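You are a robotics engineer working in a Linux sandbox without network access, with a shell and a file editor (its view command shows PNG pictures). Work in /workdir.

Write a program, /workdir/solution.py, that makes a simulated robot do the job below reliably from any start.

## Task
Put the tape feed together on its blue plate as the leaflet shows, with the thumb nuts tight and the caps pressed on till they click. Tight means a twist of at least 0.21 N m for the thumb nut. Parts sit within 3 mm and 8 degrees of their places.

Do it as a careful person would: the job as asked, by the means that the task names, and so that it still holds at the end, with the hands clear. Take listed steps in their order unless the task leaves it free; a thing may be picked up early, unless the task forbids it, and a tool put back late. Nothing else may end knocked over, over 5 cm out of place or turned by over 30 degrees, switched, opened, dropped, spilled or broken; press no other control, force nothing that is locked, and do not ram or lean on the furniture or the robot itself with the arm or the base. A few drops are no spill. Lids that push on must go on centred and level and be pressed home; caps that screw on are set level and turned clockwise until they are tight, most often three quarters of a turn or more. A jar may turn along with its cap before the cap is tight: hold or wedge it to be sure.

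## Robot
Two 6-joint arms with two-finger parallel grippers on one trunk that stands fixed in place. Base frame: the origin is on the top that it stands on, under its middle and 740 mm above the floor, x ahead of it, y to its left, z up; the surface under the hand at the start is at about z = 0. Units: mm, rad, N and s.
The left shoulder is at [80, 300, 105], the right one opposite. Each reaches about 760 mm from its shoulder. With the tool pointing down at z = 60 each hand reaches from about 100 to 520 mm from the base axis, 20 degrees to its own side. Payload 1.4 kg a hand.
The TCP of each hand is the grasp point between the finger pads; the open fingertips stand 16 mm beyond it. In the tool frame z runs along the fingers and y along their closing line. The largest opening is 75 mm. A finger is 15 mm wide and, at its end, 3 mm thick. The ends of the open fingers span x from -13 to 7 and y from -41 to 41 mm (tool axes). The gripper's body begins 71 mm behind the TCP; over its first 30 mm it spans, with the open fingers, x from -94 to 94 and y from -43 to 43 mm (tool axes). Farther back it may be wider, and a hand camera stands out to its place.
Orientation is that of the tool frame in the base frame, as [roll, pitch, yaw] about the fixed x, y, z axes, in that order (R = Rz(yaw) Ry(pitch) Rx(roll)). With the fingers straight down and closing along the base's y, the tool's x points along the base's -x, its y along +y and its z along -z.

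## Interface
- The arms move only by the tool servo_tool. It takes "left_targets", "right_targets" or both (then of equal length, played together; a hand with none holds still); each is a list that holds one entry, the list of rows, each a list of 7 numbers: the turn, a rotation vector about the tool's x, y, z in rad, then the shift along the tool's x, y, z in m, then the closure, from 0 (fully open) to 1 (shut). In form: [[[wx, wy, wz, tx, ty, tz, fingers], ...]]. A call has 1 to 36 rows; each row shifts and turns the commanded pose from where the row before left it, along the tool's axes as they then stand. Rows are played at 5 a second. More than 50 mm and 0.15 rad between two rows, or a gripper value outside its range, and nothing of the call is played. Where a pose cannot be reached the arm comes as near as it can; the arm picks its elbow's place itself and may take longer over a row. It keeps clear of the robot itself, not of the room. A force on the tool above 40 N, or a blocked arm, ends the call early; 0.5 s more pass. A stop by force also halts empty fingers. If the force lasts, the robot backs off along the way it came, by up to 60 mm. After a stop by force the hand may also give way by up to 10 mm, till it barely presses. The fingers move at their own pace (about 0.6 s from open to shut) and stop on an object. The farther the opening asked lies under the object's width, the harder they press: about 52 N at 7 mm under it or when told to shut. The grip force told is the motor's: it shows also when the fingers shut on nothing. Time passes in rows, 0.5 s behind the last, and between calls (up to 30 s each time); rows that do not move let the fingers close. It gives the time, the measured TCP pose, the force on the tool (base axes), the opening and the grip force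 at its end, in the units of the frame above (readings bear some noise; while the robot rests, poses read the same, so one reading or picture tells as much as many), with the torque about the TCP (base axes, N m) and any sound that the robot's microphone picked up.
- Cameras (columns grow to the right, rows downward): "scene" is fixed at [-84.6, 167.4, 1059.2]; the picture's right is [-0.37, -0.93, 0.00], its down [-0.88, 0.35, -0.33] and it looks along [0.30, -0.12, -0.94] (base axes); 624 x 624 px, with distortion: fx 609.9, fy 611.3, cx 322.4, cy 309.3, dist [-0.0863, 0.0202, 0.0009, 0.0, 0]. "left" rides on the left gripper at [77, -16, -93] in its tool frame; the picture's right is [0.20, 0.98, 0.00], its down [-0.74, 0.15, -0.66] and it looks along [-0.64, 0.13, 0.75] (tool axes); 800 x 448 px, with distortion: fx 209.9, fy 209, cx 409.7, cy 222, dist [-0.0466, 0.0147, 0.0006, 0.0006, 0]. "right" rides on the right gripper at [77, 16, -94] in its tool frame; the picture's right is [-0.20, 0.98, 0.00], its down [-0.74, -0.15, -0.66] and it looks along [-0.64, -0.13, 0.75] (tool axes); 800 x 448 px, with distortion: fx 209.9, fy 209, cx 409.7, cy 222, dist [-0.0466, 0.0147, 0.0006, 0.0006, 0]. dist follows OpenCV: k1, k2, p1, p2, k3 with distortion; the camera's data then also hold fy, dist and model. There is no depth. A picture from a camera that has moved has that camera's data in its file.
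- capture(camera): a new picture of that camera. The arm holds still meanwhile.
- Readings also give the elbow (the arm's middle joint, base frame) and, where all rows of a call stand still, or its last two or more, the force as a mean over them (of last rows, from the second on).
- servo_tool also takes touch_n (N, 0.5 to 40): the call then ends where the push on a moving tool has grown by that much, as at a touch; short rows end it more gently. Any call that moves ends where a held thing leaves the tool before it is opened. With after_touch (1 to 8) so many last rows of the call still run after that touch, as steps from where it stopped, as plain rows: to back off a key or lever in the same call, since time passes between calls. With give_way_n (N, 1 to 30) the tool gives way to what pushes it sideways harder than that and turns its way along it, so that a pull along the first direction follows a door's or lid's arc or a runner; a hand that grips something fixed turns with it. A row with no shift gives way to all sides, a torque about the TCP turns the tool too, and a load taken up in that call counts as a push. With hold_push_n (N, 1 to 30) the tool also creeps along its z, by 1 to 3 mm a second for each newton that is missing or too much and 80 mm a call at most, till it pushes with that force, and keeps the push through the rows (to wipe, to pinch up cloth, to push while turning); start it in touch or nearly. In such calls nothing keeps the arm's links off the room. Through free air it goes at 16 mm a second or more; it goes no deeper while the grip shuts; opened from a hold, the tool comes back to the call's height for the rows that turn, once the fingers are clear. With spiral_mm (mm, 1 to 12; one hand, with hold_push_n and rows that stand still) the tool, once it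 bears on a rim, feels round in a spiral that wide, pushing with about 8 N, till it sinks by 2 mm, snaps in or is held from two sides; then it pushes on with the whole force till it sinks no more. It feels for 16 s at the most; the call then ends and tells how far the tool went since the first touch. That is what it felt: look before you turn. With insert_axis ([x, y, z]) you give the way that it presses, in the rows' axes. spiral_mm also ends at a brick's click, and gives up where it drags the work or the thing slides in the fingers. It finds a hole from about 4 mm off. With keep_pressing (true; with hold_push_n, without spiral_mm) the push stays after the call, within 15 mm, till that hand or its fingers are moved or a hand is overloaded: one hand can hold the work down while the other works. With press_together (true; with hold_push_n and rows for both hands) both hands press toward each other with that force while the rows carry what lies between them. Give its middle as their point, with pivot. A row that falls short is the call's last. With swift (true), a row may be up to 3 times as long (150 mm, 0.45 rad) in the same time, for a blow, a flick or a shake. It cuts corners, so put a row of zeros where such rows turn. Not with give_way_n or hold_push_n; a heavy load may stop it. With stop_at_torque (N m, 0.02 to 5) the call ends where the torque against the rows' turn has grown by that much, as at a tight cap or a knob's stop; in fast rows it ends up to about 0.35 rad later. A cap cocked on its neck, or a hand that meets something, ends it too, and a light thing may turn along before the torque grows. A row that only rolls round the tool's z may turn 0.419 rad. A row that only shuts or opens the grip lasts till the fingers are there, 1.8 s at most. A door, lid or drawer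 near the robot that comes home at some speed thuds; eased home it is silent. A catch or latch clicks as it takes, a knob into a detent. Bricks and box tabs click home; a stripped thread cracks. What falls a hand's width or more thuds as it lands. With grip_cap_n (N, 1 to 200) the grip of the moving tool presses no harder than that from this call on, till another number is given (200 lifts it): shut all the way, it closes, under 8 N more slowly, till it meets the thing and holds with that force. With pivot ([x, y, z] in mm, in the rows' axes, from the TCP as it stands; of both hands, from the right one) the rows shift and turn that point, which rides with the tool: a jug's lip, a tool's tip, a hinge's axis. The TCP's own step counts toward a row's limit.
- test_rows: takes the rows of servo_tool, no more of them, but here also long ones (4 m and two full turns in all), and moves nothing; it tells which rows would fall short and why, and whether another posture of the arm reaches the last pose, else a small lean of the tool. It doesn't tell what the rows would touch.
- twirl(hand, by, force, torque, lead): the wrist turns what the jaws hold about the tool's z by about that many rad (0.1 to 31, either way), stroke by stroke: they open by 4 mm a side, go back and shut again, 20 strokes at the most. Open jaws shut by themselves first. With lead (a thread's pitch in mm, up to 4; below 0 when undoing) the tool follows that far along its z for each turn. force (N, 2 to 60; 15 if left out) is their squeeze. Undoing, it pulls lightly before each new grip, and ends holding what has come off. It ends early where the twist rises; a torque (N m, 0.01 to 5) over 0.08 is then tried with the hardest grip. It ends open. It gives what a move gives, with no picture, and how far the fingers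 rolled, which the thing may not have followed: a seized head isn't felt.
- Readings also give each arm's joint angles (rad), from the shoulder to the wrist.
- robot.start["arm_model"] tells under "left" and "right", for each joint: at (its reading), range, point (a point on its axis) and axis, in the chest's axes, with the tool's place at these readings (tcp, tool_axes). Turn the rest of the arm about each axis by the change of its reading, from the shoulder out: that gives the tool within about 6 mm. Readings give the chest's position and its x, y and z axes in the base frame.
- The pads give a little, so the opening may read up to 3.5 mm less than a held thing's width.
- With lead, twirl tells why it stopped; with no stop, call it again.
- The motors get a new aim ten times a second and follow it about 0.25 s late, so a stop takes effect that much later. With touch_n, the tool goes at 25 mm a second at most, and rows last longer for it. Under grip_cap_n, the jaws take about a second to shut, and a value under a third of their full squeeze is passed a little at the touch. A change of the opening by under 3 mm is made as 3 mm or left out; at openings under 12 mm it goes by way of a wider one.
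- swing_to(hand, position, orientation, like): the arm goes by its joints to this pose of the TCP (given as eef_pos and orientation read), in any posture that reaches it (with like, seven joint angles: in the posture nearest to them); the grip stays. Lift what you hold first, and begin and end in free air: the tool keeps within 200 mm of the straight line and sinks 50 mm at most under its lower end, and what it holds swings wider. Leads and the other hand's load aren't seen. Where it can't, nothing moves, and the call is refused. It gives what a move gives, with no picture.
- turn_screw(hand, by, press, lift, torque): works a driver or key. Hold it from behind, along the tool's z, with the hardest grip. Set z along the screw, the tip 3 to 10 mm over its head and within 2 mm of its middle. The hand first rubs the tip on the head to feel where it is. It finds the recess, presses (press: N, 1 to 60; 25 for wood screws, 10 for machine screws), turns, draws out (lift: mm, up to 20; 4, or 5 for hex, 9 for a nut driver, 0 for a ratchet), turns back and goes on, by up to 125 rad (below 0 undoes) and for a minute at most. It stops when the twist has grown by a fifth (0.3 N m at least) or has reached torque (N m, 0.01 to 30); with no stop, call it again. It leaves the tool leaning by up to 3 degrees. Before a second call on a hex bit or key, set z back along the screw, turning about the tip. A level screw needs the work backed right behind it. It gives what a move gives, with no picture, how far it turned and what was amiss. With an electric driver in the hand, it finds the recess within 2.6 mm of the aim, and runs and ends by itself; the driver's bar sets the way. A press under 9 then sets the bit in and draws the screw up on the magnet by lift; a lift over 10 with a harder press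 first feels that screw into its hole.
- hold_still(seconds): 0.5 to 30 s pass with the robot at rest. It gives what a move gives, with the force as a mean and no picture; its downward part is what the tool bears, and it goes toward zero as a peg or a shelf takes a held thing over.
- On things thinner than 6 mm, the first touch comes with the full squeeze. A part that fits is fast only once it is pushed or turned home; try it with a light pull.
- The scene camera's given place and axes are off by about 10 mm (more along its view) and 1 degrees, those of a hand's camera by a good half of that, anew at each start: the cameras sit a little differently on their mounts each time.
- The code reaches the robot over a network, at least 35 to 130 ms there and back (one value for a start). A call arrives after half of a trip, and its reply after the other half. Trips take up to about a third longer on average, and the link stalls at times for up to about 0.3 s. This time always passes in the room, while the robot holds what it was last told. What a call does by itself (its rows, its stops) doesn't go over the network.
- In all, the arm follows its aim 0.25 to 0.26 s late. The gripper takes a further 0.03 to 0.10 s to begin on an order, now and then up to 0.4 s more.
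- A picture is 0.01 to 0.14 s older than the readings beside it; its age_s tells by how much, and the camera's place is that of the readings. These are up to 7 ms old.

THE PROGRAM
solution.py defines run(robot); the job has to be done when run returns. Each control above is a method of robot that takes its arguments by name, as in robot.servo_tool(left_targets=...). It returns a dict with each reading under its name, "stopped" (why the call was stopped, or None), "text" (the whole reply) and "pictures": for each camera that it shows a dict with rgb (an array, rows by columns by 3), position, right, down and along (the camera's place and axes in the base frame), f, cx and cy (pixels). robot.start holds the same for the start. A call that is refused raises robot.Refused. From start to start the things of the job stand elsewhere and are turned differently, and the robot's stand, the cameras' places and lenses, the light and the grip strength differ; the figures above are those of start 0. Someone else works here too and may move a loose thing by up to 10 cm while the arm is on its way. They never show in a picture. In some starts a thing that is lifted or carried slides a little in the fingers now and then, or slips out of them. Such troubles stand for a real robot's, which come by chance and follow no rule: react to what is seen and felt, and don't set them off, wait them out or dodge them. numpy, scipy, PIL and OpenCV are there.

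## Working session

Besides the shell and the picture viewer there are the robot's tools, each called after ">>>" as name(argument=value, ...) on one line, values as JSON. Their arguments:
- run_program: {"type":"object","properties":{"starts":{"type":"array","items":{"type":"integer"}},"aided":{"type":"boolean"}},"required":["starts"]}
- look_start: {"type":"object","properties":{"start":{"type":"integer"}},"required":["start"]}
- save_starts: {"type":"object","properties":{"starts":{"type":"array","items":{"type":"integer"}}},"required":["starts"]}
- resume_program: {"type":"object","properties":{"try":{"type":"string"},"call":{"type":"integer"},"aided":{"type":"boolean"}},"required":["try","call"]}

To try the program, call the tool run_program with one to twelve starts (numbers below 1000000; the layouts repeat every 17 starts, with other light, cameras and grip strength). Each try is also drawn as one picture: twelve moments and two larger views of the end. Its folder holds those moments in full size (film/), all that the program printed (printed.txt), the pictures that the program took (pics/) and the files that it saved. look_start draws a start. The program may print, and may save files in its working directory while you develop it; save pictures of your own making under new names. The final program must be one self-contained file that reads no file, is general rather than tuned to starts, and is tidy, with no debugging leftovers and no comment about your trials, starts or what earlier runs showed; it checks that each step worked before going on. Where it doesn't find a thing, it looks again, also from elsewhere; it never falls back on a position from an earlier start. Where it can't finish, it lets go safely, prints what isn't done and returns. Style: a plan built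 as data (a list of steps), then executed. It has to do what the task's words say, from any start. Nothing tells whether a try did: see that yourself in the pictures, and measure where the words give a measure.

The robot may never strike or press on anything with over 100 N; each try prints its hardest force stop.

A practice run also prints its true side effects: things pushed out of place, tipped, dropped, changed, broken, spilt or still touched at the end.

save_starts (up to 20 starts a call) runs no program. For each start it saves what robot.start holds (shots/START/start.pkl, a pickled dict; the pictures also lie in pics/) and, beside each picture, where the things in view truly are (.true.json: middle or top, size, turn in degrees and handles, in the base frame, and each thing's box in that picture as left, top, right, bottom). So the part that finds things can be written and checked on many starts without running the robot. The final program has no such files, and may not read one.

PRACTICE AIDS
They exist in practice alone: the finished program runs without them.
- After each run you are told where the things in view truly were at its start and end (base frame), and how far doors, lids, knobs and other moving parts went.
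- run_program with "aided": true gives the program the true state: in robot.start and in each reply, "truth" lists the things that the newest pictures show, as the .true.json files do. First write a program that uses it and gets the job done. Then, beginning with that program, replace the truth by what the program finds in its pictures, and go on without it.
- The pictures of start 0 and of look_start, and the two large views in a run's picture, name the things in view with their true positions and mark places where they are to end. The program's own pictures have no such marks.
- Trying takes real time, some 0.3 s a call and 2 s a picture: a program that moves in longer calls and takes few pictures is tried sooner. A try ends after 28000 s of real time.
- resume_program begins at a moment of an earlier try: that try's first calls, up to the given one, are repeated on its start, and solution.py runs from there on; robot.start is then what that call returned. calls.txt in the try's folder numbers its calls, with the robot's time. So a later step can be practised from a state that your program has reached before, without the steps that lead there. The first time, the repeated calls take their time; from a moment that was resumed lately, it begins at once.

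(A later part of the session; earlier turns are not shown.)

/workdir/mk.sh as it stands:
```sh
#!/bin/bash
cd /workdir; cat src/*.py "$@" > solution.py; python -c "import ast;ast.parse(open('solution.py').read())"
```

```bash
cd /workdir; cat src/d_model.py src/e_hand.py
```

```text
# ---------------------------------------------------------------- where the hands truly are

SIDES = ('left', 'right')
JOINTS = [0, 1, 3, 4, 5, 6]


def read_pose(reply, side):
    roll, pitch, yaw = reply[side + '_orientation']
    return Pose(reply[side + '_eef_pos'], turn([0, 0, yaw]) @ turn([0, pitch, 0]) @ turn([roll, 0, 0]))


class Chain:
    """The joints of an arm, as its readings have them."""

    def __init__(self, start, side):
        model, chest = start['arm_model'][side], np.array(start['chest position'], float)
        axes = np.array(start['chest axes'], float)
        self.home, self.limits = np.array(model['at'])[JOINTS], np.array(model['range'])[JOINTS]
        self.points = np.array(model['point'])[JOINTS] @ axes + chest
        self.axes = unit(np.array(model['axis'])[JOINTS] @ axes)
        u, _, v = np.linalg.svd((np.array(model['tool_axes']) @ axes).T)
        self.tool = Pose(np.array(model['tcp']) @ axes + chest, u @ v)

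    def forward(self, angles):
        """The tool's pose, and the twist that each joint gives it."""
        R, shift, axes, points = np.eye(3), np.zeros(3), [], []
        for axis, point, angle in zip(self.axes, self.points, angles - self.home):
            axes.append(R @ axis)
            points.append(R @ point + shift)
            R = R @ turn(axis * angle)
            shift = points[-1] - R @ point
        pose, axes = Pose(shift, R) @ self.tool, np.array(axes)
        return pose, np.vstack([np.cross(axes, pose.p - np.array(points)).T, axes.T])

    def bearing(self, point):
        return float(np.arctan2(*(point - self.points[0])[1::-1]))

    def solve(self, pose, angles=None):
        """Joint angles for a pose, or None."""
        if angles is None:
            angles, bearing = self.home.copy(), self.bearing(pose.p)
            angles[0] = bearing * self.axes[0, 2]
            angles[5] = wrap(pose.yaw - bearing) * np.sign(self.axes[5, 2])
        scale = np.array([1, 1, 1, 200, 200, 200.0])
        for _ in range(25):
            at, twists = self.forward(angles)
            miss, twists = at.twist_to(pose) * scale, twists * scale[:, None]
            if miss @ miss < 1e-3:
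                return angles
            step = np.linalg.solve(twists.T @ twists + 10 * np.eye(6), twists.T @ miss)
            angles = angles + step / max(1, np.abs(step).max() / 0.5)
        return None

    def slack(self, angles):
        """How far the nearest joint is from its end, or the elbow from being stretched."""
        ends = np.minimum(angles - self.limits[:, 0], self.limits[:, 1] - angles)
        return float(min(ends.min(), angles[2] - 0.45))


class Calibration:
    """The errors of both arms' joints and camera mounts, and the plate's pose, fitted to all views so far.

    Per arm the unknowns are six joint offsets, the sag of four joints and the twist of the camera's mount.
    Then come the height and lean of the robot's stand, and the plate's shift and turn.
    """
    ARM = np.r_[0.015, 0.015, 0.02, 0.05, 0.05, 0.05, [0.012] * 4, [5.0] * 3, [0.008] * 3]
    SPREADS = np.r_[ARM, ARM, 3, 0.02, 0.02, 40, 40, 0.08]
    PLAY = stiffness(0.45, 0.0028)

    def __init__(self, start, plate):
        self.chains = {side: Chain(start, side) for side in SIDES}
        self.mounts = {side: read_pose(start, side).inverse @ camera_pose(start['pictures'][side]) for side in SIDES}
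        self.first_plate, self.values, self.views = plate, np.zeros(len(self.SPREADS)), []

    def _own(self, side):
        return SIDES.index(side) * len(self.ARM) + np.arange(len(self.ARM))

    @property
    def plate(self):
        x, y, yaw = self.values[-3:]
        return self.first_plate.nudged(np.array([x, y, 0, 0, 0, yaw]))

    @property
    def stand(self):
        """The robot as it truly stands on the top."""
        return Pose().nudged(np.r_[0, 0, self.values[-6:-3], 0])

    def mount(self, side):
        """The camera in the tool frame."""
        return self.mounts[side].nudged(self.values[self._own(side)[10:]])

    def errors(self, side, angles):
        """True less read joint angles."""
        own, twists = self.values[self._own(side)], self.chains[side].forward(angles)[1]
        return own[:6] - np.r_[0, own[6:10] * twists[2, 1:5] / 300, 0]

    def forward(self, side, angles):
        """The true pose of a tool at these joint readings."""
        return self.stand @ self.chains[side].forward(angles + self.errors(side, angles))[0]

    def tool(self, side, read, angles):
        """The true pose of a tool that is read as given."""
        return self.forward(side, angles) @ self.chains[side].forward(angles)[0].inverse @ read

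    def add(self, side, fit, camera, reading=None):
        """Takes in a fit of the plate (with the arm's reading) or of the fingers, made for that camera pose."""
        local = np.kron(np.eye(2), camera.R.T)
        self.views.append((side, camera.inverse @ fit.pose, local @ fit.information @ local.T, reading))
        for _ in range(2):
            total, pull = np.diag(1 / self.SPREADS ** 2), -self.values / self.SPREADS ** 2
            for view in self.views:
                miss, rates, weight = self._compare(*view)
                weight = weight / (1 + miss @ weight @ miss / 25)
                total += rates.T @ weight @ rates
                pull += rates.T @ weight @ miss
            self.values = self.values + np.linalg.solve(total, pull)

    def _compare(self, side, seen, information, reading):
        """The twist from the expected to the seen camera pose, its rates with the unknowns, and its weight."""
        own, rates = self._own(side), np.zeros((6, len(self.values)))
        tool, target = (self.tool(side, *reading), self.plate) if reading else (Pose(), Pose())
        camera = tool @ self.mount(side)
        rates[:, own[10:]] = np.kron(np.eye(2), tool.R)
        axes, to_target = np.kron(np.eye(2), camera.R), carry(target.p - camera.p)
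        weight = to_target.T @ axes @ information @ axes.T @ to_target
        play = stiffness(0.1, 0.001)
        if reading:
            twists = self.chains[side].forward(reading[1])[1]
            rates[:, own[:6]] = carry(camera.p - tool.p) @ twists
            rates[:, own[6:10]] = -rates[:, own[1:5]] * twists[2, 1:5] / 300
            rates[:, -6:-3] = carry(camera.p)[:, 2:5]
            rates[:, -3:] = -carry(camera.p - target.p)[:, [0, 1, 5]]
            play = self.PLAY
        weight = weight - weight @ np.linalg.solve(weight + play, weight)
        return camera.twist_to(target @ seen.inverse), rates, weight


# ---------------------------------------------------------------- moving a hand

DOWN = np.diag([-1.0, 1.0, -1.0])
SHOULDER = Shape([block(-35, 56, -33, 33, 68, 125), block(-35, 42, -22, 22, 125, 220)])


class Mishap(Exception):
    """Something did not work out as it should."""


class Slip(Mishap):
    """A part has fallen out of the fingers."""


def spaced(stops, step=0.09):
    """The joint readings on the way from the first stop through all the others, in short steps."""
    return np.vstack([np.linspace(a, b, int(np.abs(b - a).max() / step) + 2)[1:] for a, b in zip(stops, stops[1:])])


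class Hand:
    """One arm with its gripper and camera. It is given true poses, and commands those that the motors read."""

    def __init__(self, robot, side, calibration):
        self.robot, self.side, self.calibration = robot, side, calibration
        self.chain = calibration.chains[side]
        self.base = self.chain.points[0] * (1, 1, 0)
        self.outward = np.sign(self.base[1])
        self.reply = robot.start
        self.command = self.read
        self.asked = WIDEST
        self.load = None
        self.heard = ''

    def reading(self, name):
        return self.reply[f'{self.side}_{name}']

    @property
    def read(self):
        return read_pose(self.reply, self.side)

    @property
    def angles(self):
        return np.array(self.reading('joint angles'))[JOINTS]

    @property
    def pose(self):
        return self.calibration.tool(self.side, self.read, self.angles)

    @property
    def push(self):
        """The force with which the tool bears down."""
        return self.reading('force')[2]

    def hanging(self, bearing, radius, height, roll=0.0, lean=0.0):
        """A pose of the tool, told from the arm's base."""
        return Pose(self.base + radius * heading(bearing) + height * UP,
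                    leaning(bearing, lean) @ turn(UP * (bearing + roll)) @ DOWN)

    def solve(self, pose, near=None, slack=0.03):
        """The joint readings at which the tool truly has this pose, or None."""
        true = self.chain.solve(self.calibration.stand.inverse @ pose, near)
        if true is None:
            return None
        read = true - self.calibration.errors(self.side, true)
        return read if self.slack(read) > slack else None

    def slack(self, read):
        """How far the joints are from their ends at these readings, both as read and truly."""
        return min(self.chain.slack(read), self.chain.slack(read + self.calibration.errors(self.side, read)) + 0.02)

    def as_read(self, pose):
        """How a true pose would be read."""
        angles = self.solve(pose, slack=-1)
        if angles is None:
            raise Mishap('a pose is out of reach')
        return self.chain.forward(angles)[0]

    def shoulder(self, angles):
        return Body(SHOULDER, Pose.upright(self.base, angles[0] * self.chain.axes[0, 2]))

    def hull(self, opening):
        return gripper_points(round(opening), self.outward)

    def points(self):
        """Points on the gripper and on what it holds, in the tool frame."""
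        if not self.load:
            return np.vstack([self.hull(self.reading('opening')), self.hull(self.asked)])
        foot = self.load.pose(self.load.shape.points * (1, 1, 0))
        return np.vstack([self.hull(self.reading('opening')), self.load.points, foot])

    def play(self, poses, speed=200.0, rest=0, **options):
        """Takes the commanded pose through these poses. Tells whether nothing cut the move short."""
        rows, closure = [], 1 - self.asked / WIDEST
        longest = np.array([speed / 5, 0.3 if options.get('swift') else 0.145])
        for goal in poses:
            count = int((np.linalg.norm(self.command.twist_to(goal).reshape(2, 3), axis=1) / longest).max()) + 1
            for left in range(count, 0, -1):
                shift, spin = self.command.twist_to(goal).reshape(2, 3) @ self.command.R / left
                shift, spin = shift.round(1), spin.round(4)
                rows.append([*spin, *(shift / 1000), closure])
                self.command = self.command @ Pose(shift, turn(spin))
        rows = np.array(rows + [[0, 0, 0, 0, 0, 0, closure]] * rest).tolist()
        return all(self.call(**{self.side + '_targets': [rows[first:first + 36]]}, **options)
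                   for first in range(0, len(rows), 36))

    def call(self, **arguments):
        self.reply = self.robot.servo_tool(**arguments)
        text = self.reply['text']
        self.heard += ''.join(line for line in text.splitlines() if line.startswith('heard'))
        cut = bool(self.reply['stopped']) or 'now the measured' in text or 'out of reach' in text
        if cut:
            self.command = self.read
        if self.load and ('left the tool' in text or self.reading('opening') < min(self.asked + 3, 10)):
            name, self.load = self.load.shape.name, None
            raise Slip(f'the {name} slipped out of the fingers')
        return not cut

    def trim(self):
        """In free air: the command is known only by adding up rows, so it is drawn toward the pose that is read."""
        self.command = self.command.nudged(self.command.twist_to(self.read) / 2)

    def step_to(self, pose, **options):
        """Moves the command by as much as the tool lacks to this pose, so that the arm's lag is made up for."""
        return self.play([self.command.nudged(self.as_read(self.pose).twist_to(self.as_read(pose)))], **options)

    def settle(self, pose, within=1.0, tries=4):
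        """Steps toward a pose in free air till the tool is that near it."""
        for _ in range(tries):
            miss = self.pose.twist_to(pose)
            if np.linalg.norm(miss[:3]) < within and np.linalg.norm(miss[3:]) < 0.015 * within:
                return
            if not self.step_to(pose, speed=60) or np.linalg.norm(self.reading('force')) > 20:
                raise Mishap('the hand met something')

    def rise(self, by):
        """Goes straight up by that much, or as far as the joints allow."""
        poses = (self.pose.shifted(UP * up) for up in np.arange(by, 2, -4))
        pose = next((pose for pose in poses if self.solve(pose, slack=0.015) is not None), None)
        if pose:
            self.step_to(pose, speed=100)

    def grip(self, opening):
        self.asked = float(np.clip(opening, 0, WIDEST))
        self.play([], rest=1)
        return self.reading('opening')

    def lifted(self, pose, height):
        """Joint readings for a pose taken up to that height, leaning outward and rolled as far as the wrist needs."""
        bearing, spot = self.chain.bearing(pose.p), np.r_[pose.p[:2], max(pose.p[2], height)]
        options = (self.solve(Pose(spot, leaning(bearing, lean) @ turn(UP * roll) @ pose.R), slack=0.06)
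                   for roll in (0, 0.2, -0.2) for lean in np.arange(0, 0.7, 0.08))
        return next((angles for angles in options if angles is not None), None)

    def routes(self, goal):
        """Ways to a pose, from the lowest up, as the joint readings at their stops."""
        end = self.solve(goal, slack=0.01)
        if end is None:
            raise Mishap('a pose is out of reach')
        for radius, height in itertools.product((None, 280), (0, 80, 115, 145, 180)):
            stops = [self.lifted(pose, height) for pose in (self.pose, goal) if pose.p[2] < height or radius]
            if radius:
                stops[1:1] = [self.lifted(self.hanging(self.chain.bearing(pose.p), radius, 130), height)
                              for pose in (self.pose, goal)]
            if all(stop is not None for stop in stops):
                yield np.array([self.angles, *stops, end])

    def bend(self, stops, lack):
        """Pushes the stops of a way about, and keeps each change that leaves it lacking less room."""
        dice, way = np.random.default_rng(0), np.vstack([stops[0], spaced(stops)])
        stops = way[np.linspace(0, len(way) - 1, 7).round().astype(int)]
        least = lack(stops)
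        for _ in range(600):
            if least < 8:
                break
            trial, first = stops.copy(), dice.integers(1, 6)
            trial[first:min(first + dice.integers(1, 4), 6)] += dice.normal(0, 0.15, 6) * (dice.random(6) < 0.5)
            if min(map(self.slack, trial[1:-1])) > 0.03 and (lacking := lack(trial)) < least:
                stops, least = trial, lacking
        return stops

    def keeps_clear(self, goal, then):
        """Whether the robot tells that it can go to a pose and on to a second one without meeting itself."""
        route = spaced(next(self.routes(goal)))[::-3][::-1]
        poses = [self.command, *(self.chain.forward(angles)[0] for angles in route), self.as_read(then)]
        steps = [a.inverse @ b for a, b in zip(poses, poses[1:])]
        rows = np.array([[*turn_vector(step.R), *(step.p / 1000), 1 - self.asked / WIDEST] for step in steps])
        return 'fall short' not in self.robot.test_rows(**{self.side + '_targets': [rows.tolist()]})['text']

    def travel(self, goal, obstacles):
        """Goes to a pose through free air, by the first way that leaves room enough round each obstacle."""
        points, ways = self.points(), []

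        def gaps(pose):
            return [body.gap(pose(points), -1) for body in obstacles]

        def rooms(stops):
            return np.array([gaps(self.calibration.forward(self.side, angles)) for angles in spaced(stops, 0.04)])

        def lack(stops):
            return (np.maximum(needed - rooms(stops), 0) ** 2).sum()

        needed = np.minimum(np.minimum(gaps(self.pose), gaps(goal)) - 2, 14)
        for stops in self.routes(goal):
            ways.append((lack(stops), stops))
            if ways[-1][0] == 0:
                break
        stops = min(ways, key=lambda way: way[0])[1]
        if (rooms(stops) < np.minimum(needed - 2, 10)).any():
            stops = self.bend(stops, lack)
        if (rooms(stops) < np.minimum(needed - 2, 4)).any():
            raise Mishap('there is no free way for the hand')
        self.trim()
        if not self.play([self.chain.forward(angles)[0] for angles in spaced(stops)], rest=1):
            raise Mishap('the hand was stopped on its way')
        self.trim()

    def look(self):
        picture = self.robot.capture(camera=self.side)['pictures'][self.side]
        return Shot(picture, self.pose @ self.calibration.mount(self.side))

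    def screens(self):
        """What of the hand's own hides things from its camera."""
        held = [Body(self.load.shape, self.pose @ self.load.pose)] if self.load else []
        return [Body(fingers(self.reading('opening')), self.pose)] + held

    def check_load(self, shot):
        """Finds how the held part sits between the fingers, and tells whether it could be made out.

        A soft part's size tells nothing of its distance.
        """
        kind, tool = self.load.shape, self.pose
        axes = np.kron(np.eye(2), tool.R)
        prior = axes @ stiffness([4, 1, 0.05 if kind.soft else 3], [0.015, 0.04, 0.03]) @ axes.T
        fits = []
        for reach in (6, 20, 45):
            fits.append(best_fit(shot, Body(kind, tool @ self.load.pose), prior, self.screens()[:1], reach))
            if fits[-1].support > 0.75:
                break
        fit = max(fits, key=lambda fit: fit.support)
        if fit.support > 0.55:
            self.load.pose = tool.inverse @ fit.pose
        return fit.support > 0.55
```

```bash
cd /workdir; cat src/f_bench.py src/g_plan.py
```

```text
# ---------------------------------------------------------------- what is where

# Views of the plate from which an arm is calibrated: swing toward the arm's own side, distance short of the plate's
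# middle, height, roll toward that side, and lean.
PLATE_VIEWS = ((0, 70, 135, 0, 0.25), (0, 50, 125, 0.7, 0.2), (0, 150, 130, 0, 0), (0, 50, 125, -0.7, 0.2),
               (0, 190, 200, 0, 0.55), (0.7, 130, 135, -1.3, 0.15), (0.45, 50, 130, -1.5, 0.2), (0, 0, 115, -1.3, 0.2),
               (0, -20, 120, 0, 0.4), (0, 0, 115, 1.3, 0.2), (-0.4, 110, 130, 1.1, 0.15))
# Views from which a hand looks for a part: bearing and roll toward its own side, and distance from its base.
SEARCH_VIEWS = ((-1.0, 0, 230), (-0.6, 0, 370), (0, 0, 370), (0.5, 0, 330), (0.2, 0, 220), (-0.5, 0, 220),
                (-0.6, 1.8, 210), (0.7, -1.8, 210))
TRUNK = Body(Shape([Drum(53, 0, 58), Drum(39, 58, 110), Drum(25, 110, 400)]), Pose())
PEDESTAL = Shape([Drum(35, 0, 140), Drum(25, 140, 220)])
LOW_AIR = Body(Shape([block(-300, 900, -900, 900, -20, 40)]), Pose())
SURE = 0.7


class Bench:
    """The two hands and all that is known of the things on the top."""

    def __init__(self, robot, wanted):
        picture = robot.start['pictures']['scene']
        self.robot, self.scene = robot, Shot(picture, camera_pose(picture))
        self.calibration = Calibration(robot.start, find_plate([self.scene])[1])
        self.hands = [Hand(robot, side, self.calibration) for side in SIDES]
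        self.fixtures = [TRUNK] + [Body(PEDESTAL, Pose(hand.base)) for hand in self.hands]
        self.wanted, self.mislaid, self.loose, self.seated = wanted, set(), [], []
        self.out, self.spurned = list(self.hands), []
        self.bare = np.zeros(TOP.shape[:2], np.float32)

    def assembly(self):
        """The plate and the parts that are on it."""
        plate = self.calibration.plate
        return [Body(PLATE, plate)] + [Body(part.shape, plate @ part.pose) for part in self.seated]

    def obstacles(self, but=None):
        return self.fixtures + self.assembly() + [part for part in self.loose if part is not but]

    def tick_off(self, kind, place):
        """Notes that a part sits in its place on the plate, and forgets sightings of a kind that is used up."""
        self.seated.append(Body(kind, place))
        self.wanted.remove(kind)
        self.loose = [part for part in self.loose if part.shape.family in self.wanted]

    def park(self, keep=None):
        """Swings the arms out to their sides."""
        for hand in [hand for hand in self.out if hand is not keep]:
            hand.travel(hand.hanging(1.25 * hand.outward, 270, 175, lean=0.3), self.obstacles() + [LOW_AIR])
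            self.out.remove(hand)

    def send(self, hand, goal):
        """Takes a hand to a pose, with the other one out of its way."""
        self.park(keep=hand)
        self.out = [hand]
        hand.travel(goal, self.obstacles() + [LOW_AIR])

    def get_ready(self):
        """Calibrates both arms and the scene camera on the plate, and takes stock of the top."""
        self.spot_plate()
        leaflet = find_leaflet([view for hand in self.hands for view in self.calibrate(hand)])
        if leaflet:
            self.fixtures.append(Body(LEAFLET, self.calibration.plate @ leaflet))
        shots, plate = (self.scene, self.look_from_above()), self.assembly()[0]
        seen = max((rough_fit(shot, plate, (), 12, 0.017) for shot in shots), key=lambda fit: fit.support)
        for shot in shots:
            shot.pose = plate.pose @ seen.pose.inverse @ shot.pose
            self.take_in(shot)

    def look_from_above(self):
        self.park()
        return Shot(self.robot.capture(camera='scene')['pictures']['scene'], self.scene.pose)

    def spot_plate(self):
        """Where the scene camera does not show the whole plate, the hands' cameras help to find it."""
        shots = [self.scene]
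        for hand in self.hands:
            if find_plate(shots)[0] < 0.8:
                self.send(hand, hand.hanging(-0.9 * hand.outward, 220, 140, lean=0.2))
                shots.append(hand.look())
        clearness, self.calibration.first_plate = find_plate(shots)
        if clearness < 0.3:
            raise Mishap('the blue plate is not in sight')

    def orient_plate(self, hand, shot):
        """Its posts tell which way round the plate lies."""
        plates = [Body(PLATE, self.calibration.first_plate @ Pose.upright((0, 0, 0), yaw)) for yaw in (0, np.pi)]
        plate = max(plates, key=lambda plate: rough_fit(shot, plate, hand.screens(), 25, 0.06).support)
        self.calibration.first_plate = plate.pose

    def calibrate(self, hand):
        """Looks at the plate from many sides, and yields each shot of it, with its screens, in the plate's frame."""
        count = 0
        for swing, short, height, roll, lean in PLATE_VIEWS:
            middle = self.calibration.plate.p
            bearing = hand.chain.bearing(middle) + swing * hand.outward
            poses = (hand.hanging(bearing, radius, height, roll * hand.outward, lean)
                     for radius in np.arange(flat_gap(middle, hand.base) - short, 150, -15))
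            pose = next((pose for pose in poses if hand.solve(pose, slack=0.08) is not None), None)
            if pose is None or clearance(pose(hand.points()), self.fixtures) < AMPLE:
                continue
            self.send(hand, pose)
            shot = hand.look()
            if count < 4:
                self.fit_fingers(hand, shot, first=count == 0)
            if count == 0 and hand is self.hands[0]:
                self.orient_plate(hand, shot)
            plate = self.fit_plate(hand, shot, rough=count < 3)
            if plate:
                count, shot.pose = count + 1, plate.inverse @ shot.pose
                yield shot, [Body(screen.shape, plate.inverse @ screen.pose) for screen in hand.screens()]
        if count < 4:
            raise Mishap(f'the {hand.side} hand could not make out the plate')

    def fit_fingers(self, hand, shot, first):
        """Finds how the camera sits on the gripper."""
        def is_crisp(points):
            x, y, z = points.T
            return (x > -47) & (z > -53) & ((x < 6.9) | (np.abs(y) > 39.5))

        shot.pose = self.calibration.mount(hand.side)
        fit = fit_body(shot, Body(fingers(hand.reading('opening')), Pose()), stiffness(5, 0.01), (),
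                       (25, 12, 5) if first else (5,), select=is_crisp)
        if fit.colour > 0.7:
            self.calibration.add(hand.side, fit, shot.pose)
        shot.pose = hand.pose @ self.calibration.mount(hand.side)

    def fit_plate(self, hand, shot, rough=False):
        """The plate's pose as this view has it, or None. The view adds to the calibration."""
        plate, *parts = self.assembly()
        screens = hand.screens() + parts + self.loose
        if rough:
            fit = rough_fit(shot, plate, screens, 25, 0.06)
        else:
            fit = best_fit(shot, plate, camera_doubt(shot, plate, 2.5, 0.01), screens)
        if fit.support < 0.6:
            return None
        in_view = shot.pose.inverse @ fit.pose
        self.calibration.add(hand.side, fit, shot.pose, (hand.read, hand.angles))
        shot.pose = hand.pose @ self.calibration.mount(hand.side)
        return shot.pose @ in_view

    def take_in(self, shot, screens=(), grain=3.0, expected=()):
        """Brings the list of loose parts up to date with a picture, and gives those that it shows."""
        kinds, screens = list(dict.fromkeys(self.wanted)), [*screens, *self.assembly(), *self.fixtures[3:]]
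        found = find_parts(shot, kinds, self.mislaid, self.assembly(), screens, grain, expected)
        self.loose = [part for part in self.loose if not self.is_gone(shot, part, screens, grain)]
        for part in found:
            earlier = [other for other in self.loose if flat_gap(other.middle, part.middle) < 17]
            if all(other in expected or part.score / part.grain > 0.9 * other.score / other.grain
                   or match_part(shot, other, screens).score < part.score / 3 for other in earlier):
                part.score = max([part.score] + [(part.score + 2 * other.score) / 3
                                                 for other in earlier if other.shape.family is part.shape.family])
                self.loose = [other for other in self.loose if other not in earlier] + [part]
        self.loose = [part for part in self.loose if part not in expected]
        self.loose = [part for part in self.loose if not self.is_surplus(part)]
        near = np.linalg.norm(TOP - shot.pose.p, axis=2) < 3 * shot.focal[0]
        self.bare = np.maximum(self.bare, shot.from_above('top', TOP) * near).astype(np.float32)
        return found

    @staticmethod
    def is_gone(shot, part, screens, grain):
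        """Whether the picture shows the bare top or plate where the part should be."""
        return (shot.grain(part.middle) <= grain
                and not any(screen.cuts(shot.pose.p, part.middle[None], 3)[0] for screen in screens)
                and shot.from_above('top blue', part.points[None]).mean() > 0.95)

    def is_surplus(self, part):
        """Whether this is a doubtful sighting on the plate, of a kind whose parts have all been found."""
        return (part.score <= SURE and is_over(self.assembly()[0], part.middle)
                and len(self.sightings(part.shape.family)) >= self.wanted.count(part.shape.family))

    def sightings(self, kind, score=SURE):
        """The loose parts of a kind, the upright ones first. Far from the plate they count for less."""
        def worth(part):
            return np.interp(flat_gap(part.middle, self.calibration.plate.p), (480, 520, 580, 590), (1, 0.6, 0.6, 0))

        seen = [part for part in self.loose if part.shape.family is kind and part.score * worth(part) > score
                and clearance(part.middle[None], self.fixtures[:3]) > 0]
        return sorted(seen, key=lambda part: (part.shape is not kind, -part.score))

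    def survey(self, kind):
        """Looks over the top from above for a part of this kind, which may have tipped over."""
        self.mislaid.add(kind)
        self.take_in(self.look_from_above())

    def search(self, kind):
        """Looks for a kind of part from above, then with each hand's camera, till one is found."""
        self.survey(kind)
        views = [(hand, hand.hanging(bearing * hand.outward, radius, 140, roll * hand.outward, 0.2))
                 for hand in self.hands[::-1] for bearing, roll, radius in SEARCH_VIEWS]
        for hand, pose in views:
            if self.sightings(kind):
                return
            if hand.solve(pose) is not None and clearance(pose(hand.points()), self.obstacles()) > 10:
                with suppress(Mishap):
                    hand.asked = WIDEST
                    self.send(hand, pose)
                    self.take_in(hand.look(), hand.screens(), 2.2)

    def bareness(self, points):
        """For each point, whether some picture has shown the bare top under it."""
        return sample(self.bare, (points[None, :, :2] - TOP[0, 0, :2]) / CELL)[0]

    def free_spots(self, kind):
        """Places on the bare top with room for a part and the fingers round it."""
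        ring = np.vstack([circle(0, 0, 0, r, 6)[0] for r in np.linspace(8, kind.bounds[1][0] + 16, 4)])
        spots = [np.array([x, y, 0.0]) for x in range(140, 500, 25) for y in range(-450, 451, 25)]
        return [spot for spot in spots if self.bareness(spot + ring).mean() > 0.97
                and clearance(spot + ring + 3 * UP, self.obstacles()) > 8]


# ---------------------------------------------------------------- choosing a grasp

LEANS = (0.0, 0.12, 0.24, 0.36, 0.48, 0.6, 0.7, -0.2, -0.4, -0.57)
# A part on its side is taken with one of these leans and left with the other; from there it drops upright.
RIGHTING = (-0.57, 0.7)
DETOUR = 3.0


@dataclass(eq=False)
class Hold:
    """A hand with a grip on a kind of part, and the tool's pose in that part's frame."""
    hand: Hand
    kind: Kind
    grip: Grip
    tool: Pose

    @property
    def lean(self):
        return np.pi - self.tool.tilt

    @property
    def wide(self):
        """The opening with which the fingers come down round a loose part."""
        return min(self.grip.width + self.grip.spare, WIDEST)

    @property
    def narrow(self):
        """The opening with which they leave a part."""
        return min(self.grip.width + 12, WIDEST)

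    @property
    def hover(self):
        """How far above the grip the fingertips are clear of all loose parts."""
        return 54 - self.grip.tips

    @property
    def shut(self):
        return self.grip.width - (3.5 if self.kind.soft else 9)

    @property
    def raised(self):
        """The pose in which this hold leaves a part that had tipped over to settle upright, or None."""
        if self.kind is BRIDGE_ON_EDGE:
            return Pose(3 * UP, turn([0.65, 0, 0]))
        lean = -RIGHTING[0] if self.grip.yaw == 0 else RIGHTING[1]
        if not self.kind.upright or abs(self.tool.R[0, 2] + np.sin(lean)) > 0.01:
            return None
        R = turn([0, RIGHTING[0] - RIGHTING[1], 0])
        return Pose(-UP * (self.kind.points @ R[2]).min(), R)

    def as_held(self):
        """The hold as the part has come to sit in the fingers."""
        return replace(self, tool=self.hand.load.pose.inverse)


def holds(hands, kind, grips):
    """All the ways to hold a part by these grips, with the tool leaning about its closing line."""
    for hand, grip, lean in itertools.product(hands, grips, LEANS):
        R = turn(UP * grip.yaw) @ leaning(0, lean) @ DOWN
        tips = UP * (grip.tips + FINGER_FRONT * abs(np.sin(lean))) - grip.back * heading(grip.yaw)
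        yield Hold(hand, kind, grip, Pose(tips - R @ (0.5, 0, FINGER_TIP), R))


@dataclass
class Stance:
    """A part's pose, turned as suits the hand that takes or leaves it there, and how awkward that is."""
    cost: float = np.inf
    pose: Pose = None


def stance_cost(bench, hold, pose, rise, opening, but=None):
    """How awkward it is to bring the hand straight down by the rise, to the part at this pose.

    What counts is joints near their ends, little room, earlier mishaps there, and a gripper that hangs low over
    places which were never seen to be bare.
    """
    hand, tool = hold.hand, pose @ hold.tool
    top = hand.solve(tool.shifted(UP * rise))
    bottom = None if top is None else hand.solve(tool, top)
    if bottom is None:
        return np.inf
    swept = np.vstack([tool(hand.hull(opening)) + UP * up for up in np.linspace(0, rise, 4)])
    lowest = swept[:, 2].min()
    room = min(clearance(swept, bench.obstacles(but), floor=lowest + 2), hand.shoulder(bottom).gap(swept, 0) + 7)
    if room < 2.5 or lowest < min(pose.p[2], 0) - 1.5:
        return np.inf
    slack = min(hand.slack(top), hand.slack(bottom))
    grudge = sum(cost for other, failed, cost in bench.spurned
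                 if other is hand and np.linalg.norm(tool.twist_to(failed) / np.repeat([20, 0.15], 3)) < 1)
    low = swept[(swept[:, 2] < 50) & (np.hypot(*(swept - pose.p)[:, :2].T) > 70)]
    blind = min((1 - bench.bareness(low)).sum() / 2, 3) if len(low) else 0
    return 15 * max(0.12 - slack, 0) + 0.03 * max(14 - room, 0) ** 2 + grudge + blind


def best_stance(bench, hold, spot, rise, opening, twist=Pose(), but=None, any_way=False):
    """The handiest of the ways that a part at this spot may be taken to face, with the twist on top."""
    ahead, best = hold.hand.chain.bearing(spot.p) - hold.tool.yaw, Stance()
    if hold.kind.round or any_way:
        rolls = np.arange(-7, 8) * 0.27
    else:
        rolls = wrap(spot.yaw + np.arange(0, 2 * np.pi, hold.kind.period) - ahead)
    for roll in sorted(rolls, key=abs):
        cost = 0.5 * abs(roll) + 1.5 * hold.lean + 2 * abs(hold.grip.skew) + 4 * abs(hold.grip.slant)
        if cost > best.cost:
            break
        pose = spot.facing(ahead + roll) @ twist
        best = min(best, Stance(cost + stance_cost(bench, hold, pose, rise, opening, but), pose), key=lambda s: s.cost)
    return best


def at_loose_part(bench, hold, part):
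    return best_stance(bench, hold, part.pose, hold.hover, hold.wide, hold.grip.twist, part)


def at_free_spot(bench, hold, spot):
    return best_stance(bench, hold, spot, hold.hover, hold.wide)


def at_post(bench, hold, step, but=None):
    """Where the part is to end. A nut needs room to be turned, too."""
    stance = best_stance(bench, hold, bench.calibration.plate @ step.place, step.rise, hold.narrow, but=but)
    if step.kind is NUT and stance.pose:
        low, high = stroke_range(bench, hold, stance.pose)
        stance.cost += max(3.6 - (high - low), 0) ** 2 + 15 * max(hold.lean - 0.24, 0)
    return stance


def at_righting(bench, hold):
    """Where a part that lay on its side is stood up."""
    spots = handy_spots(bench, hold.kind, [hold])[:12] if hold.raised else []
    stances = (best_stance(bench, hold, Pose(spot), hold.hover, hold.wide, hold.raised, any_way=True) for spot in spots)
    return min(stances, key=lambda stance: stance.cost, default=Stance())


def stroke_range(bench, hold, pose):
    """How far each way the hand can turn round a nut that sits at this pose."""
    points, obstacles, ends = hold.hand.hull(hold.grip.width + 18), bench.obstacles(), []

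    def is_free(angle):
        tool = Pose.upright(pose.p, pose.yaw + angle) @ hold.tool
        return (all(hold.hand.solve(tool.shifted(UP * up), slack=0.06) is not None for up in (0, 10))
                and clearance(tool(points), obstacles, floor=pose.p[2] + hold.grip.tips) > 4)

    for way in (-1, 1):
        ends.append(way * 0.2 * sum(1 for _ in itertools.takewhile(is_free, way * 0.2 * np.arange(1, 20))))
    return ends


def handy_spots(bench, kind, some_holds):
    """The free spots on the top, those first that suit all these holds and lie near the plate."""
    def awkwardness(spot):
        aside = max(abs(spot[1] - bench.calibration.plate.p[1]) - 230, 0)
        return sum(abs(flat_gap(spot, hold.hand.base) - 300) for hold in some_holds) + 4 * aside
    return sorted(bench.free_spots(kind), key=awkwardness)


def plan_spot(bench, first, second):
    """A place on the top where a part can be left from one hold and taken with another."""
    best, kind = Stance(), first.kind
    for count, spot in enumerate(handy_spots(bench, kind, [first, second])[:40]):
        for yaw in [0] if kind.round else np.arange(0, kind.period, np.pi / 6):
            leave, take = (at_free_spot(bench, hold, Pose.upright(spot, yaw)) for hold in (first, second))
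            if leave.cost + take.cost < best.cost:
                best = Stance(leave.cost + take.cost, leave.pose)
        if count >= 5 and best.cost < 3:
            break
    return best


@dataclass
class Move:
    """A loose part, how to take it, and where to leave it: on its post, or on the top to be taken anew."""
    cost: float
    part: Part
    hold: Hold
    source: Pose
    target: Pose
    final: bool


def plan_move(bench, step, parts):
    """The easiest way to bring one of these parts nearer to its post, or None."""
    kind, post = parts[0].shape, bench.calibration.plate(step.place.p)
    nearest = min(parts, key=lambda part: flat_gap(part.middle, post))
    gives = {hold: at_righting(bench, hold) if kind.upright else at_post(bench, hold, step, nearest)
             for hold in holds(bench.hands, kind, kind.grips)}
    takes = [(at_loose_part(bench, hold, part), hold, part) for part in parts for hold in gives]
    moves = [Move(take.cost + gives[hold].cost + 0.3 * (hold.hand not in bench.out) + 2 * (1 - part.score),
                  part, hold, take.pose, gives[hold].pose, not kind.upright) for take, hold, part in takes]
    if min(take.cost for take, _, _ in takes) > DETOUR:
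        takes += [(at_loose_part(bench, hold, part), hold, part)
                  for part in parts for hold in holds(bench.hands, kind, kind.makeshifts)]
    take, first, part = min(takes, key=lambda entry: entry[0].cost)
    second = min(gives, key=lambda hold: gives[hold].cost)
    detour = take.cost + gives[second].cost + DETOUR
    if detour + 1 < min(move.cost for move in moves):
        spot = plan_spot(bench, first, second)
        moves.append(Move(detour + spot.cost, part, first, take.pose, spot.pose, False))
    return min((move for move in moves if move.cost < np.inf), key=lambda move: move.cost, default=None)


def allowed_move(bench, step, parts):
    """The easiest move with which the arm keeps clear of the robot itself, or None."""
    for _ in range(20):
        move = plan_move(bench, step, parts)
        if move is None:
            break
        hand, tool = move.hold.hand, move.source @ move.hold.tool
        bench.park(keep=hand)
        hand.asked = move.hold.wide
        if hand.keeps_clear(tool.shifted(UP * move.hold.hover), tool):
            return move
        bench.spurned.append((hand, tool, np.inf))
    return None
```

```bash
cd /workdir; cat src/h_steps.py src/i_run.py
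```

```text
# ---------------------------------------------------------------- taking and leaving parts

TOUCH = 5.0
# How far the tool truly stays behind its reading, for each newton that it pushes with.
GIVE = 0.15


def pick_up(bench, move):
    """Takes a loose part, once a look from close by has shown it where the hand can get at it."""
    hold, hand, kind = move.hold, move.hold.hand, move.hold.kind

    def facing(part):
        yaw = (move.source @ hold.grip.twist.inverse).yaw
        return part.pose.facing(yaw + (0 if kind.round else wrap(part.pose.yaw - yaw, kind.period))) @ hold.grip.twist

    hand.asked = hold.wide
    bench.send(hand, (move.source @ hold.tool).shifted(UP * hold.hover))
    bench.take_in(hand.look(), hand.screens(), 1.5, [move.part])
    near = (part for part in bench.loose if part.shape is kind and flat_gap(part.pose.p, move.part.pose.p) < 20)
    part = next(near, None)
    if (part is None or abs(wrap(facing(part).yaw - move.source.yaw)) > 1
            or stance_cost(bench, hold, facing(part), hold.hover - 10, hold.wide, part) == np.inf):
        raise Mishap(f'the {kind.name} is not where it was seen before')
    goal = facing(part) @ hold.tool
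    hand.settle(goal.shifted(UP * (kind.height + 8 - hold.grip.tips)), 2.0)
    if not hand.step_to(goal.shifted(UP * 6), speed=60) or hand.push > TOUCH:
        raise Mishap(f'the fingers met something on their way down to the {kind.name}')
    shot, assembly = hand.look(), bench.assembly()
    hidden = any(body.cuts(shot.pose.p, part.middle[None], 0)[0] for body in assembly[1:])
    seen = part if hidden else match_part(shot, part, hand.screens() + assembly, 8)
    bench.loose.remove(part)
    if seen.score < 0.15 or flat_gap(seen.pose.p, part.pose.p) > 8:
        raise Mishap(f'the {kind.name} is not between the fingers')
    take_hold(hold, reach_round(hold, facing(seen)))
    hand.rise(hold.hover)
    if not hand.check_load(hand.look()) and move.final:
        raise Mishap(f'the {kind.name} does not sit in the fingers as it should')


def reach_round(hold, pose):
    """Takes the open fingers down round a part. Gives its pose, raised if their tips found the ground higher."""
    hand, goal = hold.hand, pose @ hold.tool
    hand.settle(goal.shifted(UP * 6), 1.5)
    for _ in range(3):
        if not hand.step_to(goal, speed=30) or hand.push > TOUCH:
            return pose.shifted(UP * min(hand.pose.p[2] - goal.p[2] + hold.grip.tips, 3))
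        if hand.pose.p[2] < goal.p[2] + 1.2:
            break
    return pose


def take_hold(hold, pose):
    """Shuts the fingers on the part at that pose."""
    hand = hold.hand
    opening = hand.grip(hold.shut)
    play = 8 if hold.kind.upright or pose.leans else 0
    if not -3.4 - play < opening - hold.grip.width < 2.5 + play or hand.reading('gripper_force') < 3:
        raise Mishap(f'the fingers did not shut on the {hold.kind.name} as they should')
    held = hand.pose.inverse @ pose
    hand.load = Body(hold.kind, Pose(held.p * (1, 0, 1), held.R))


def lower(hand, pose, top):
    """Lowers the held part to a pose, step by step. Gives how far above it the part was stopped.

    Round the height top above that pose, where the part may meet something, short steps keep it true.
    """
    axis, lack = UP if pose.leans else pose.R[:, 2], 0

    def height():
        return axis @ (hand.pose(hand.load.pose.p) - pose.p)

    while lack < 6 and hand.push < 14 and height() > 1:
        before = height()
        stride = 2 if before > top - 2 else min(8, before + 2)
        if not hand.step_to(pose.shifted(axis * (before - stride)) @ hand.load.pose.inverse, speed=25):
            break
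        lack = max(0, lack + stride - (before - height()) - 0.5)
    return height()


def let_go(hold, rise):
    """Eases off the push, opens the fingers and takes them up."""
    hand = hold.hand
    hand.load = None
    if hand.push > 2 * TOUCH:
        hand.play([hand.command.shifted(UP * (hand.push - TOUCH) / 3)], speed=40)
    hand.grip(hold.narrow)
    hand.rise(rise)


def set_down(bench, hold, pose, leeway=7):
    """Leaves the held part on the top, if it touches down within the leeway. One that is left raised drops upright."""
    hand = hold.hand
    bench.send(hand, pose.shifted(UP * hold.hover) @ hand.load.pose.inverse)
    hand.settle(pose.shifted(UP * 12) @ hand.load.pose.inverse, 2.5)
    if lower(hand, pose, 4) > leeway:
        hand.rise(hold.hover)
        raise Mishap(f'something lies where the {hold.kind.name} was to be set down')
    if pose.leans:
        spot = Pose.upright(pose.p * (1, 1, 0), pose.yaw - hold.kind.upright.grips[-1].yaw)
        bench.loose.append(Part(hold.kind.upright, spot, 1.0, 3.0))
    else:
        bench.loose.append(Part(hold.kind, pose, 1.0, 3.0))
    let_go(hold, hold.hover)


def recover(bench, hold, pose):
    """After a mishap with a part at that pose: takes the hand up clear, and sets down what it still holds.

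    That goes to a free spot or, failing that, straight down. Tells whether there was a part to set down.
    """
    hand = hold.hand
    bench.spurned.append((hand, pose @ hold.tool, 2.0))
    for leeway in (10, 15, 20, 30):
        with suppress(Mishap):
            if not hand.load:
                hand.grip(max(hand.asked, hold.narrow))
            clear = 88 if is_over(bench.assembly()[0], hand.pose.p, 10) else 54
            hand.rise(clear - hand.pose(hand.points())[:, 2].min())
            if not hand.load:
                return False
            held, part = hold.as_held(), hand.pose @ hand.load.pose
            spot = (leeway < 30 and plan_spot(bench, held, held).pose) or Pose.upright(part.p * (1, 1, 0), part.yaw)
            bench.spurned.append((hand, spot @ held.tool, 2.0))
            set_down(bench, held, spot, leeway)
            bench.spurned.pop()
            return True
    raise Mishap(f'the {hold.kind.name} could not be set down')


# ---------------------------------------------------------------- putting parts on their posts

# Where the part is aimed at each try, in the tool's x and y from where the camera puts the post.
PROBES = ((0, 0), (0, 0), (1.3, 0), (-1.3, 0), (0, 1.2), (0, -1.2), (2.5, 0), (-2.5, 0), (0, 0), (0, 0))
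PITCH, TIGHT = 1.25, 0.42


def thread_on(bench, step, hold):
    """Brings the held part over its post and lowers it; where it catches, it is lifted and aimed anew.

    Gives the pose at which the part is home, as last seen.
    """
    hand, top = hold.hand, step.entry - step.seat
    pose = at_post(bench, hold.as_held(), step).pose
    if pose is None:
        raise Mishap(f'the {step.kind.name} sits too far askew in the fingers')
    place = bench.calibration.plate.inverse @ pose
    bench.send(hand, pose.shifted(UP * (top + 16)) @ hand.load.pose.inverse)
    for probe in PROBES:
        hand.step_to(pose.shifted(UP * (top + 11)) @ hand.load.pose.inverse, speed=40)
        shot = hand.look()
        if not hand.check_load(shot):
            raise Mishap(f'the {step.kind.name} has shifted in the fingers')
        pose = (bench.fit_plate(hand, shot) or bench.calibration.plate) @ place
        aim = pose.shifted(hand.pose.R[:, :2] @ probe * (1, 1, 0))
        short = lower(hand, aim @ Pose(UP * step.loose), top - step.loose)
        if short < 3:
            return pose
        top = short + step.loose + GIVE * hand.push
        hand.step_to(aim @ Pose(UP * (top + 3)) @ hand.load.pose.inverse, speed=30)
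    raise Mishap(f'the {step.kind.name} does not go on')


def leave_loose(bench, hold, pose):
    """Such a part needs no more than to lie in its place."""


def press_home(bench, hold, pose):
    """Presses the cap down till it clicks: from the grip first, then with the shut fingertips on its top."""
    hand = hold.hand

    def press(tool, force):
        for _ in range(10):
            if 'snap' in hand.heard or hand.push > force:
                break
            if not hand.step_to(Pose(np.r_[tool.p[:2], hand.pose.p[2] - 3], tool.R), speed=15):
                break
        return 'snap' in hand.heard

    if press(pose @ hand.load.pose.inverse, 20):
        return
    let_go(hold, CAP.height + 6)
    tool = (pose @ hold.tool).shifted(UP * (CAP.height + 5 - hold.grip.tips))
    hand.settle(tool.shifted(UP * 3), 2.0)
    hand.grip(0)
    hand.settle(tool)
    if not press(tool, 30):
        raise Mishap('the cap did not click')


def screw_down(bench, hold, pose):
    """Turns the nut clockwise, stroke by stroke, till it is tight. One that takes no thread stays in the fingers."""
    hand = hold.hand
    low, high = stroke_range(bench, hold, pose)
    height = (pose.inverse @ hand.pose @ hand.load.pose).p[2] + GIVE * hand.push

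    def tool(angle, lift=0.0):
        return pose @ Pose.upright(UP * (height + lift), angle) @ hold.tool

    def angle_now():
        return (low + high) / 2 + wrap(hand.pose.yaw - hold.tool.yaw - pose.yaw - (low + high) / 2)

    def sweep(end, lift, stride, **options):
        angles = np.linspace(angle_now(), end, int(abs(end - angle_now()) / stride) + 2)[1:]
        return hand.play([hand.as_read(tool(angle, lift)) for angle in angles], **options)

    turned = 0.0
    while turned < 75:
        start, hand.load = angle_now(), None
        free = sweep(low, -2.0, 0.13, stop_at_torque=0.25)
        if not free and 'torque' not in str(hand.reply['stopped']):
            raise Mishap('the hand lost its hold on the thumb nut')
        if not free and angle_now() > low + 0.3 and tighten(hand, pose):
            return
        turned += max(start - angle_now(), 1.0)
        height = max(0.0, height - PITCH * (start - angle_now()) / (2 * np.pi))
        hand.grip(hold.grip.width + 18)
        hand.trim()
        if not sweep(high, 5.0, 0.26, swift=True, rest=2):
            raise Mishap('the hand was stopped beside the thumb nut')
        hand.settle(tool(high), 2.0, 3)
        hand.trim()
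        take_hold(hold, pose @ Pose.upright(UP * height, angle_now()))
    raise Mishap('the thumb nut does not get tight')


def tighten(hand, pose):
    """Twists the nut on in small steps. Tells whether the twist rose to well over what counts as tight."""
    for _ in range(10):
        if not hand.step_to(pose @ Pose.upright((0, 0, 0), -0.03) @ pose.inverse @ hand.pose, rest=2):
            return False
        if hand.reading('wrist_torque')[2] > TIGHT:
            return True
    return False


def height_on_post(bench, step, hand, pose):
    """How far above its place a look shows the part on its post, or None."""
    shot, place = hand.look(), bench.calibration.plate.inverse @ pose
    bench.seated.append(Body(step.kind, place))
    plate = bench.fit_plate(hand, shot) or bench.calibration.plate
    bench.seated.pop()
    screens, prior = hand.screens() + bench.assembly(), stiffness([0.5, 0.5, 8], 0.015)
    for up in np.arange(0, step.entry - step.seat, 6):
        fit = best_fit(shot, Body(step.kind, plate @ place.shifted(UP * up)), prior, screens)
        miss = ((plate @ place).inverse @ fit.pose).p
        if fit.support > 0.65 and fit.colour > 0.2 and fit.share > 0.25 and np.hypot(*miss[:2]) < 3:
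            return miss[2]
    return None


def inspect(bench, step, hold, pose):
    """Looks for the part on its post, and from both sides too if it is not seen there. Gives its height, or None."""
    hand = hold.hand
    for roll in (0, 0.7, -0.7):
        view = (pose @ Pose.upright(UP * step.rise, roll)) @ hold.tool
        with suppress(Mishap):
            if np.linalg.norm(hand.pose.twist_to(view) / np.repeat([20, 0.3], 3)) > 1:
                bench.send(hand, view)
            height = height_on_post(bench, step, hand, pose)
            if height is not None:
                return height
    return None


def take_on_post(bench, step, hold, pose, height):
    """Takes hold of a part that sits on its post but is not home, and lowers it."""
    hand, part = hold.hand, pose.shifted(UP * height)
    hand.asked = hold.wide
    bench.send(hand, pose.shifted(UP * step.rise) @ hold.tool)
    hand.settle(part.shifted(UP * (step.kind.height + 6 - hold.grip.tips)) @ hold.tool, 2.0)
    take_hold(hold, reach_round(hold, part))
    if lower(hand, pose @ Pose(UP * step.loose), height) > 3:
        raise Mishap(f'the {step.kind.name} sticks on its post')


# ---------------------------------------------------------------- the plan

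@dataclass(frozen=True)
class Step:
    """A part goes on a post of the plate.

    seat is the height of its foot when it is home, entry that of the post's tip, and loose how far above its seat
    it comes to rest before it is fastened.
    """
    kind: Kind
    where: str
    at: tuple
    seat: float
    entry: float
    fasten: callable = leave_loose
    loose: float = 0.0

    @property
    def place(self):
        return Pose((*self.at, self.seat))

    @property
    def rise(self):
        """How far up from its place the fingers are clear of the part and of its post."""
        return max(self.entry - self.seat + 16, self.kind.height + 6)

    def __str__(self):
        return f'{self.kind.name} on the {self.where}'


PLAN = [
    Step(BUSH, 'far axle', FAR_AXLE, 12, 70.4),
    Step(BUSH, 'near axle', NEAR_AXLE, 12, 70.4),
    Step(WASHER, 'spindle', SPINDLE, 12, 74.9),
    Step(PLATTER, 'spindle', SPINDLE, 20, 74.9),
    Step(PINCH_ROLLER, 'far axle', FAR_AXLE, 22, 70.4),
    Step(DRIVE_ROLLER, 'near axle', NEAR_AXLE, 22, 70.4),
    Step(GUIDE_ROLLER, 'far guide post', FAR_GUIDE, 20, 53.5),
    Step(GUIDE_ROLLER, 'near guide post', NEAR_GUIDE, 20, 53.5),
    Step(REEL, 'platter', SPINDLE, 23, 74.9),
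    Step(BRIDGE, 'axles', tuple(np.mean([NEAR_AXLE, FAR_AXLE], axis=0)), 44.4, 70.4),
    Step(KEEPER, 'spindle', SPINDLE, 43, 74.9),
    Step(TAPE_GUIDE, 'pins', tuple(np.mean(PINS, axis=0)), 12, 27),
    Step(CAP, 'far guide post', FAR_GUIDE, 45, 53.5, press_home, 2.5),
    Step(CAP, 'near guide post', NEAR_GUIDE, 45, 53.5, press_home, 2.5),
    Step(NUT, 'spindle', SPINDLE, 58.7, 74.9, screw_down, 8),
    Step(NUT, 'far axle', FAR_AXLE, 54.6, 70.4, screw_down, 8),
    Step(NUT, 'near axle', NEAR_AXLE, 54.6, 70.4, screw_down, 8),
]


def next_move(bench, step):
    """The next move for a step; a part that is not in sight or in reach is looked for."""
    for score in (SURE, 0.55, 0):
        parts = bench.sightings(step.kind, score)
        for shape in dict.fromkeys(part.shape for part in parts):
            move = allowed_move(bench, step, [part for part in parts if part.shape is shape])
            if move:
                return move
        if score:
            bench.search(step.kind)
    raise Mishap(f'no {step.kind.name} was found within reach')


def fetch(bench, step):
    """Gets the step's part into a hand that can put it on. Gives the move."""
    for _ in range(15):
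        move = next_move(bench, step)
        try:
            pick_up(bench, move)
            if move.final:
                return move
            set_down(bench, move.hold, move.target)
        except Mishap as mishap:
            print(f'{step}: {mishap}')
            recover(bench, move.hold, move.source)
            if isinstance(mishap, Slip):
                bench.survey(step.kind)
    raise Mishap(f'the {step.kind.name} could not be picked up')


def carry_out(bench, step):
    """Does a step, and again or from where it got to, till a look shows the part fastened in its place.

    A look from above tells heights only roughly, so it counts for less once the hand has felt the part home again.
    """
    height = None
    for leeway in (4.5, 6, 7, 7, 7):
        fastened = taken_off = False
        if height is None:
            move = fetch(bench, step)
            hold, pose = move.hold, move.target
        hold.hand.heard = ''
        try:
            if height is None:
                pose = thread_on(bench, step, hold)
            else:
                take_on_post(bench, step, hold, pose, height)
            step.fasten(bench, hold, pose)
            fastened = True
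            let_go(hold, step.rise - 2)
        except Mishap as mishap:
            print(f'{step}: {mishap}')
            taken_off = recover(bench, hold, pose)
        height = None if taken_off else inspect(bench, step, hold, pose)
        if height is None and not taken_off:
            bench.survey(step.kind)
        if height is not None and abs(height) < leeway and (fastened or step.fasten is leave_loose):
            bench.tick_off(step.kind, step.place)
            return
    raise Mishap(f'the {step.kind.name} is not home')


def withdraw(bench):
    """Leaves the hands empty and clear of the work."""
    for hand in bench.out:
        if hand.load:
            height = hand.pose(hand.load.points)[:, 2].min()
            with suppress(Mishap):
                lower(hand, (hand.pose @ hand.load.pose).shifted(-UP * height), height)
            hand.load = None
            hand.grip(hand.reading('opening') + 12)
        hand.rise(88 - hand.pose(hand.points())[:, 2].min())
    bench.park()


def run(robot):
    bench, left = None, list(PLAN)
    try:
        bench = Bench(robot, [step.kind for step in PLAN])
        bench.get_ready()
        while left:
            carry_out(bench, left[0])
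            left.pop(0)
        print('The tape feed is put together.')
    except Exception as trouble:
        print(f'Stopped: {trouble}. Not done: ' + '; '.join(map(str, left)) + '.')
    try:
        if bench:
            withdraw(bench)
    except Exception as trouble:
        print(f'The hands could not be taken clear: {trouble}.')
```

```bash
cd /workdir; ./mk.sh; awk 'length>120' solution.py | wc -l; grep -n "open(\|pickle\|truth\|TODO\|debug" solution.py; rm -rf old/src_run058; cp -r src old/src_run058; cp solution.py old/solution_run058.py; md5sum solution.py
```

```text
0
7c8363aa2c177fb4fa44ae689eab4abd  solution.py
```

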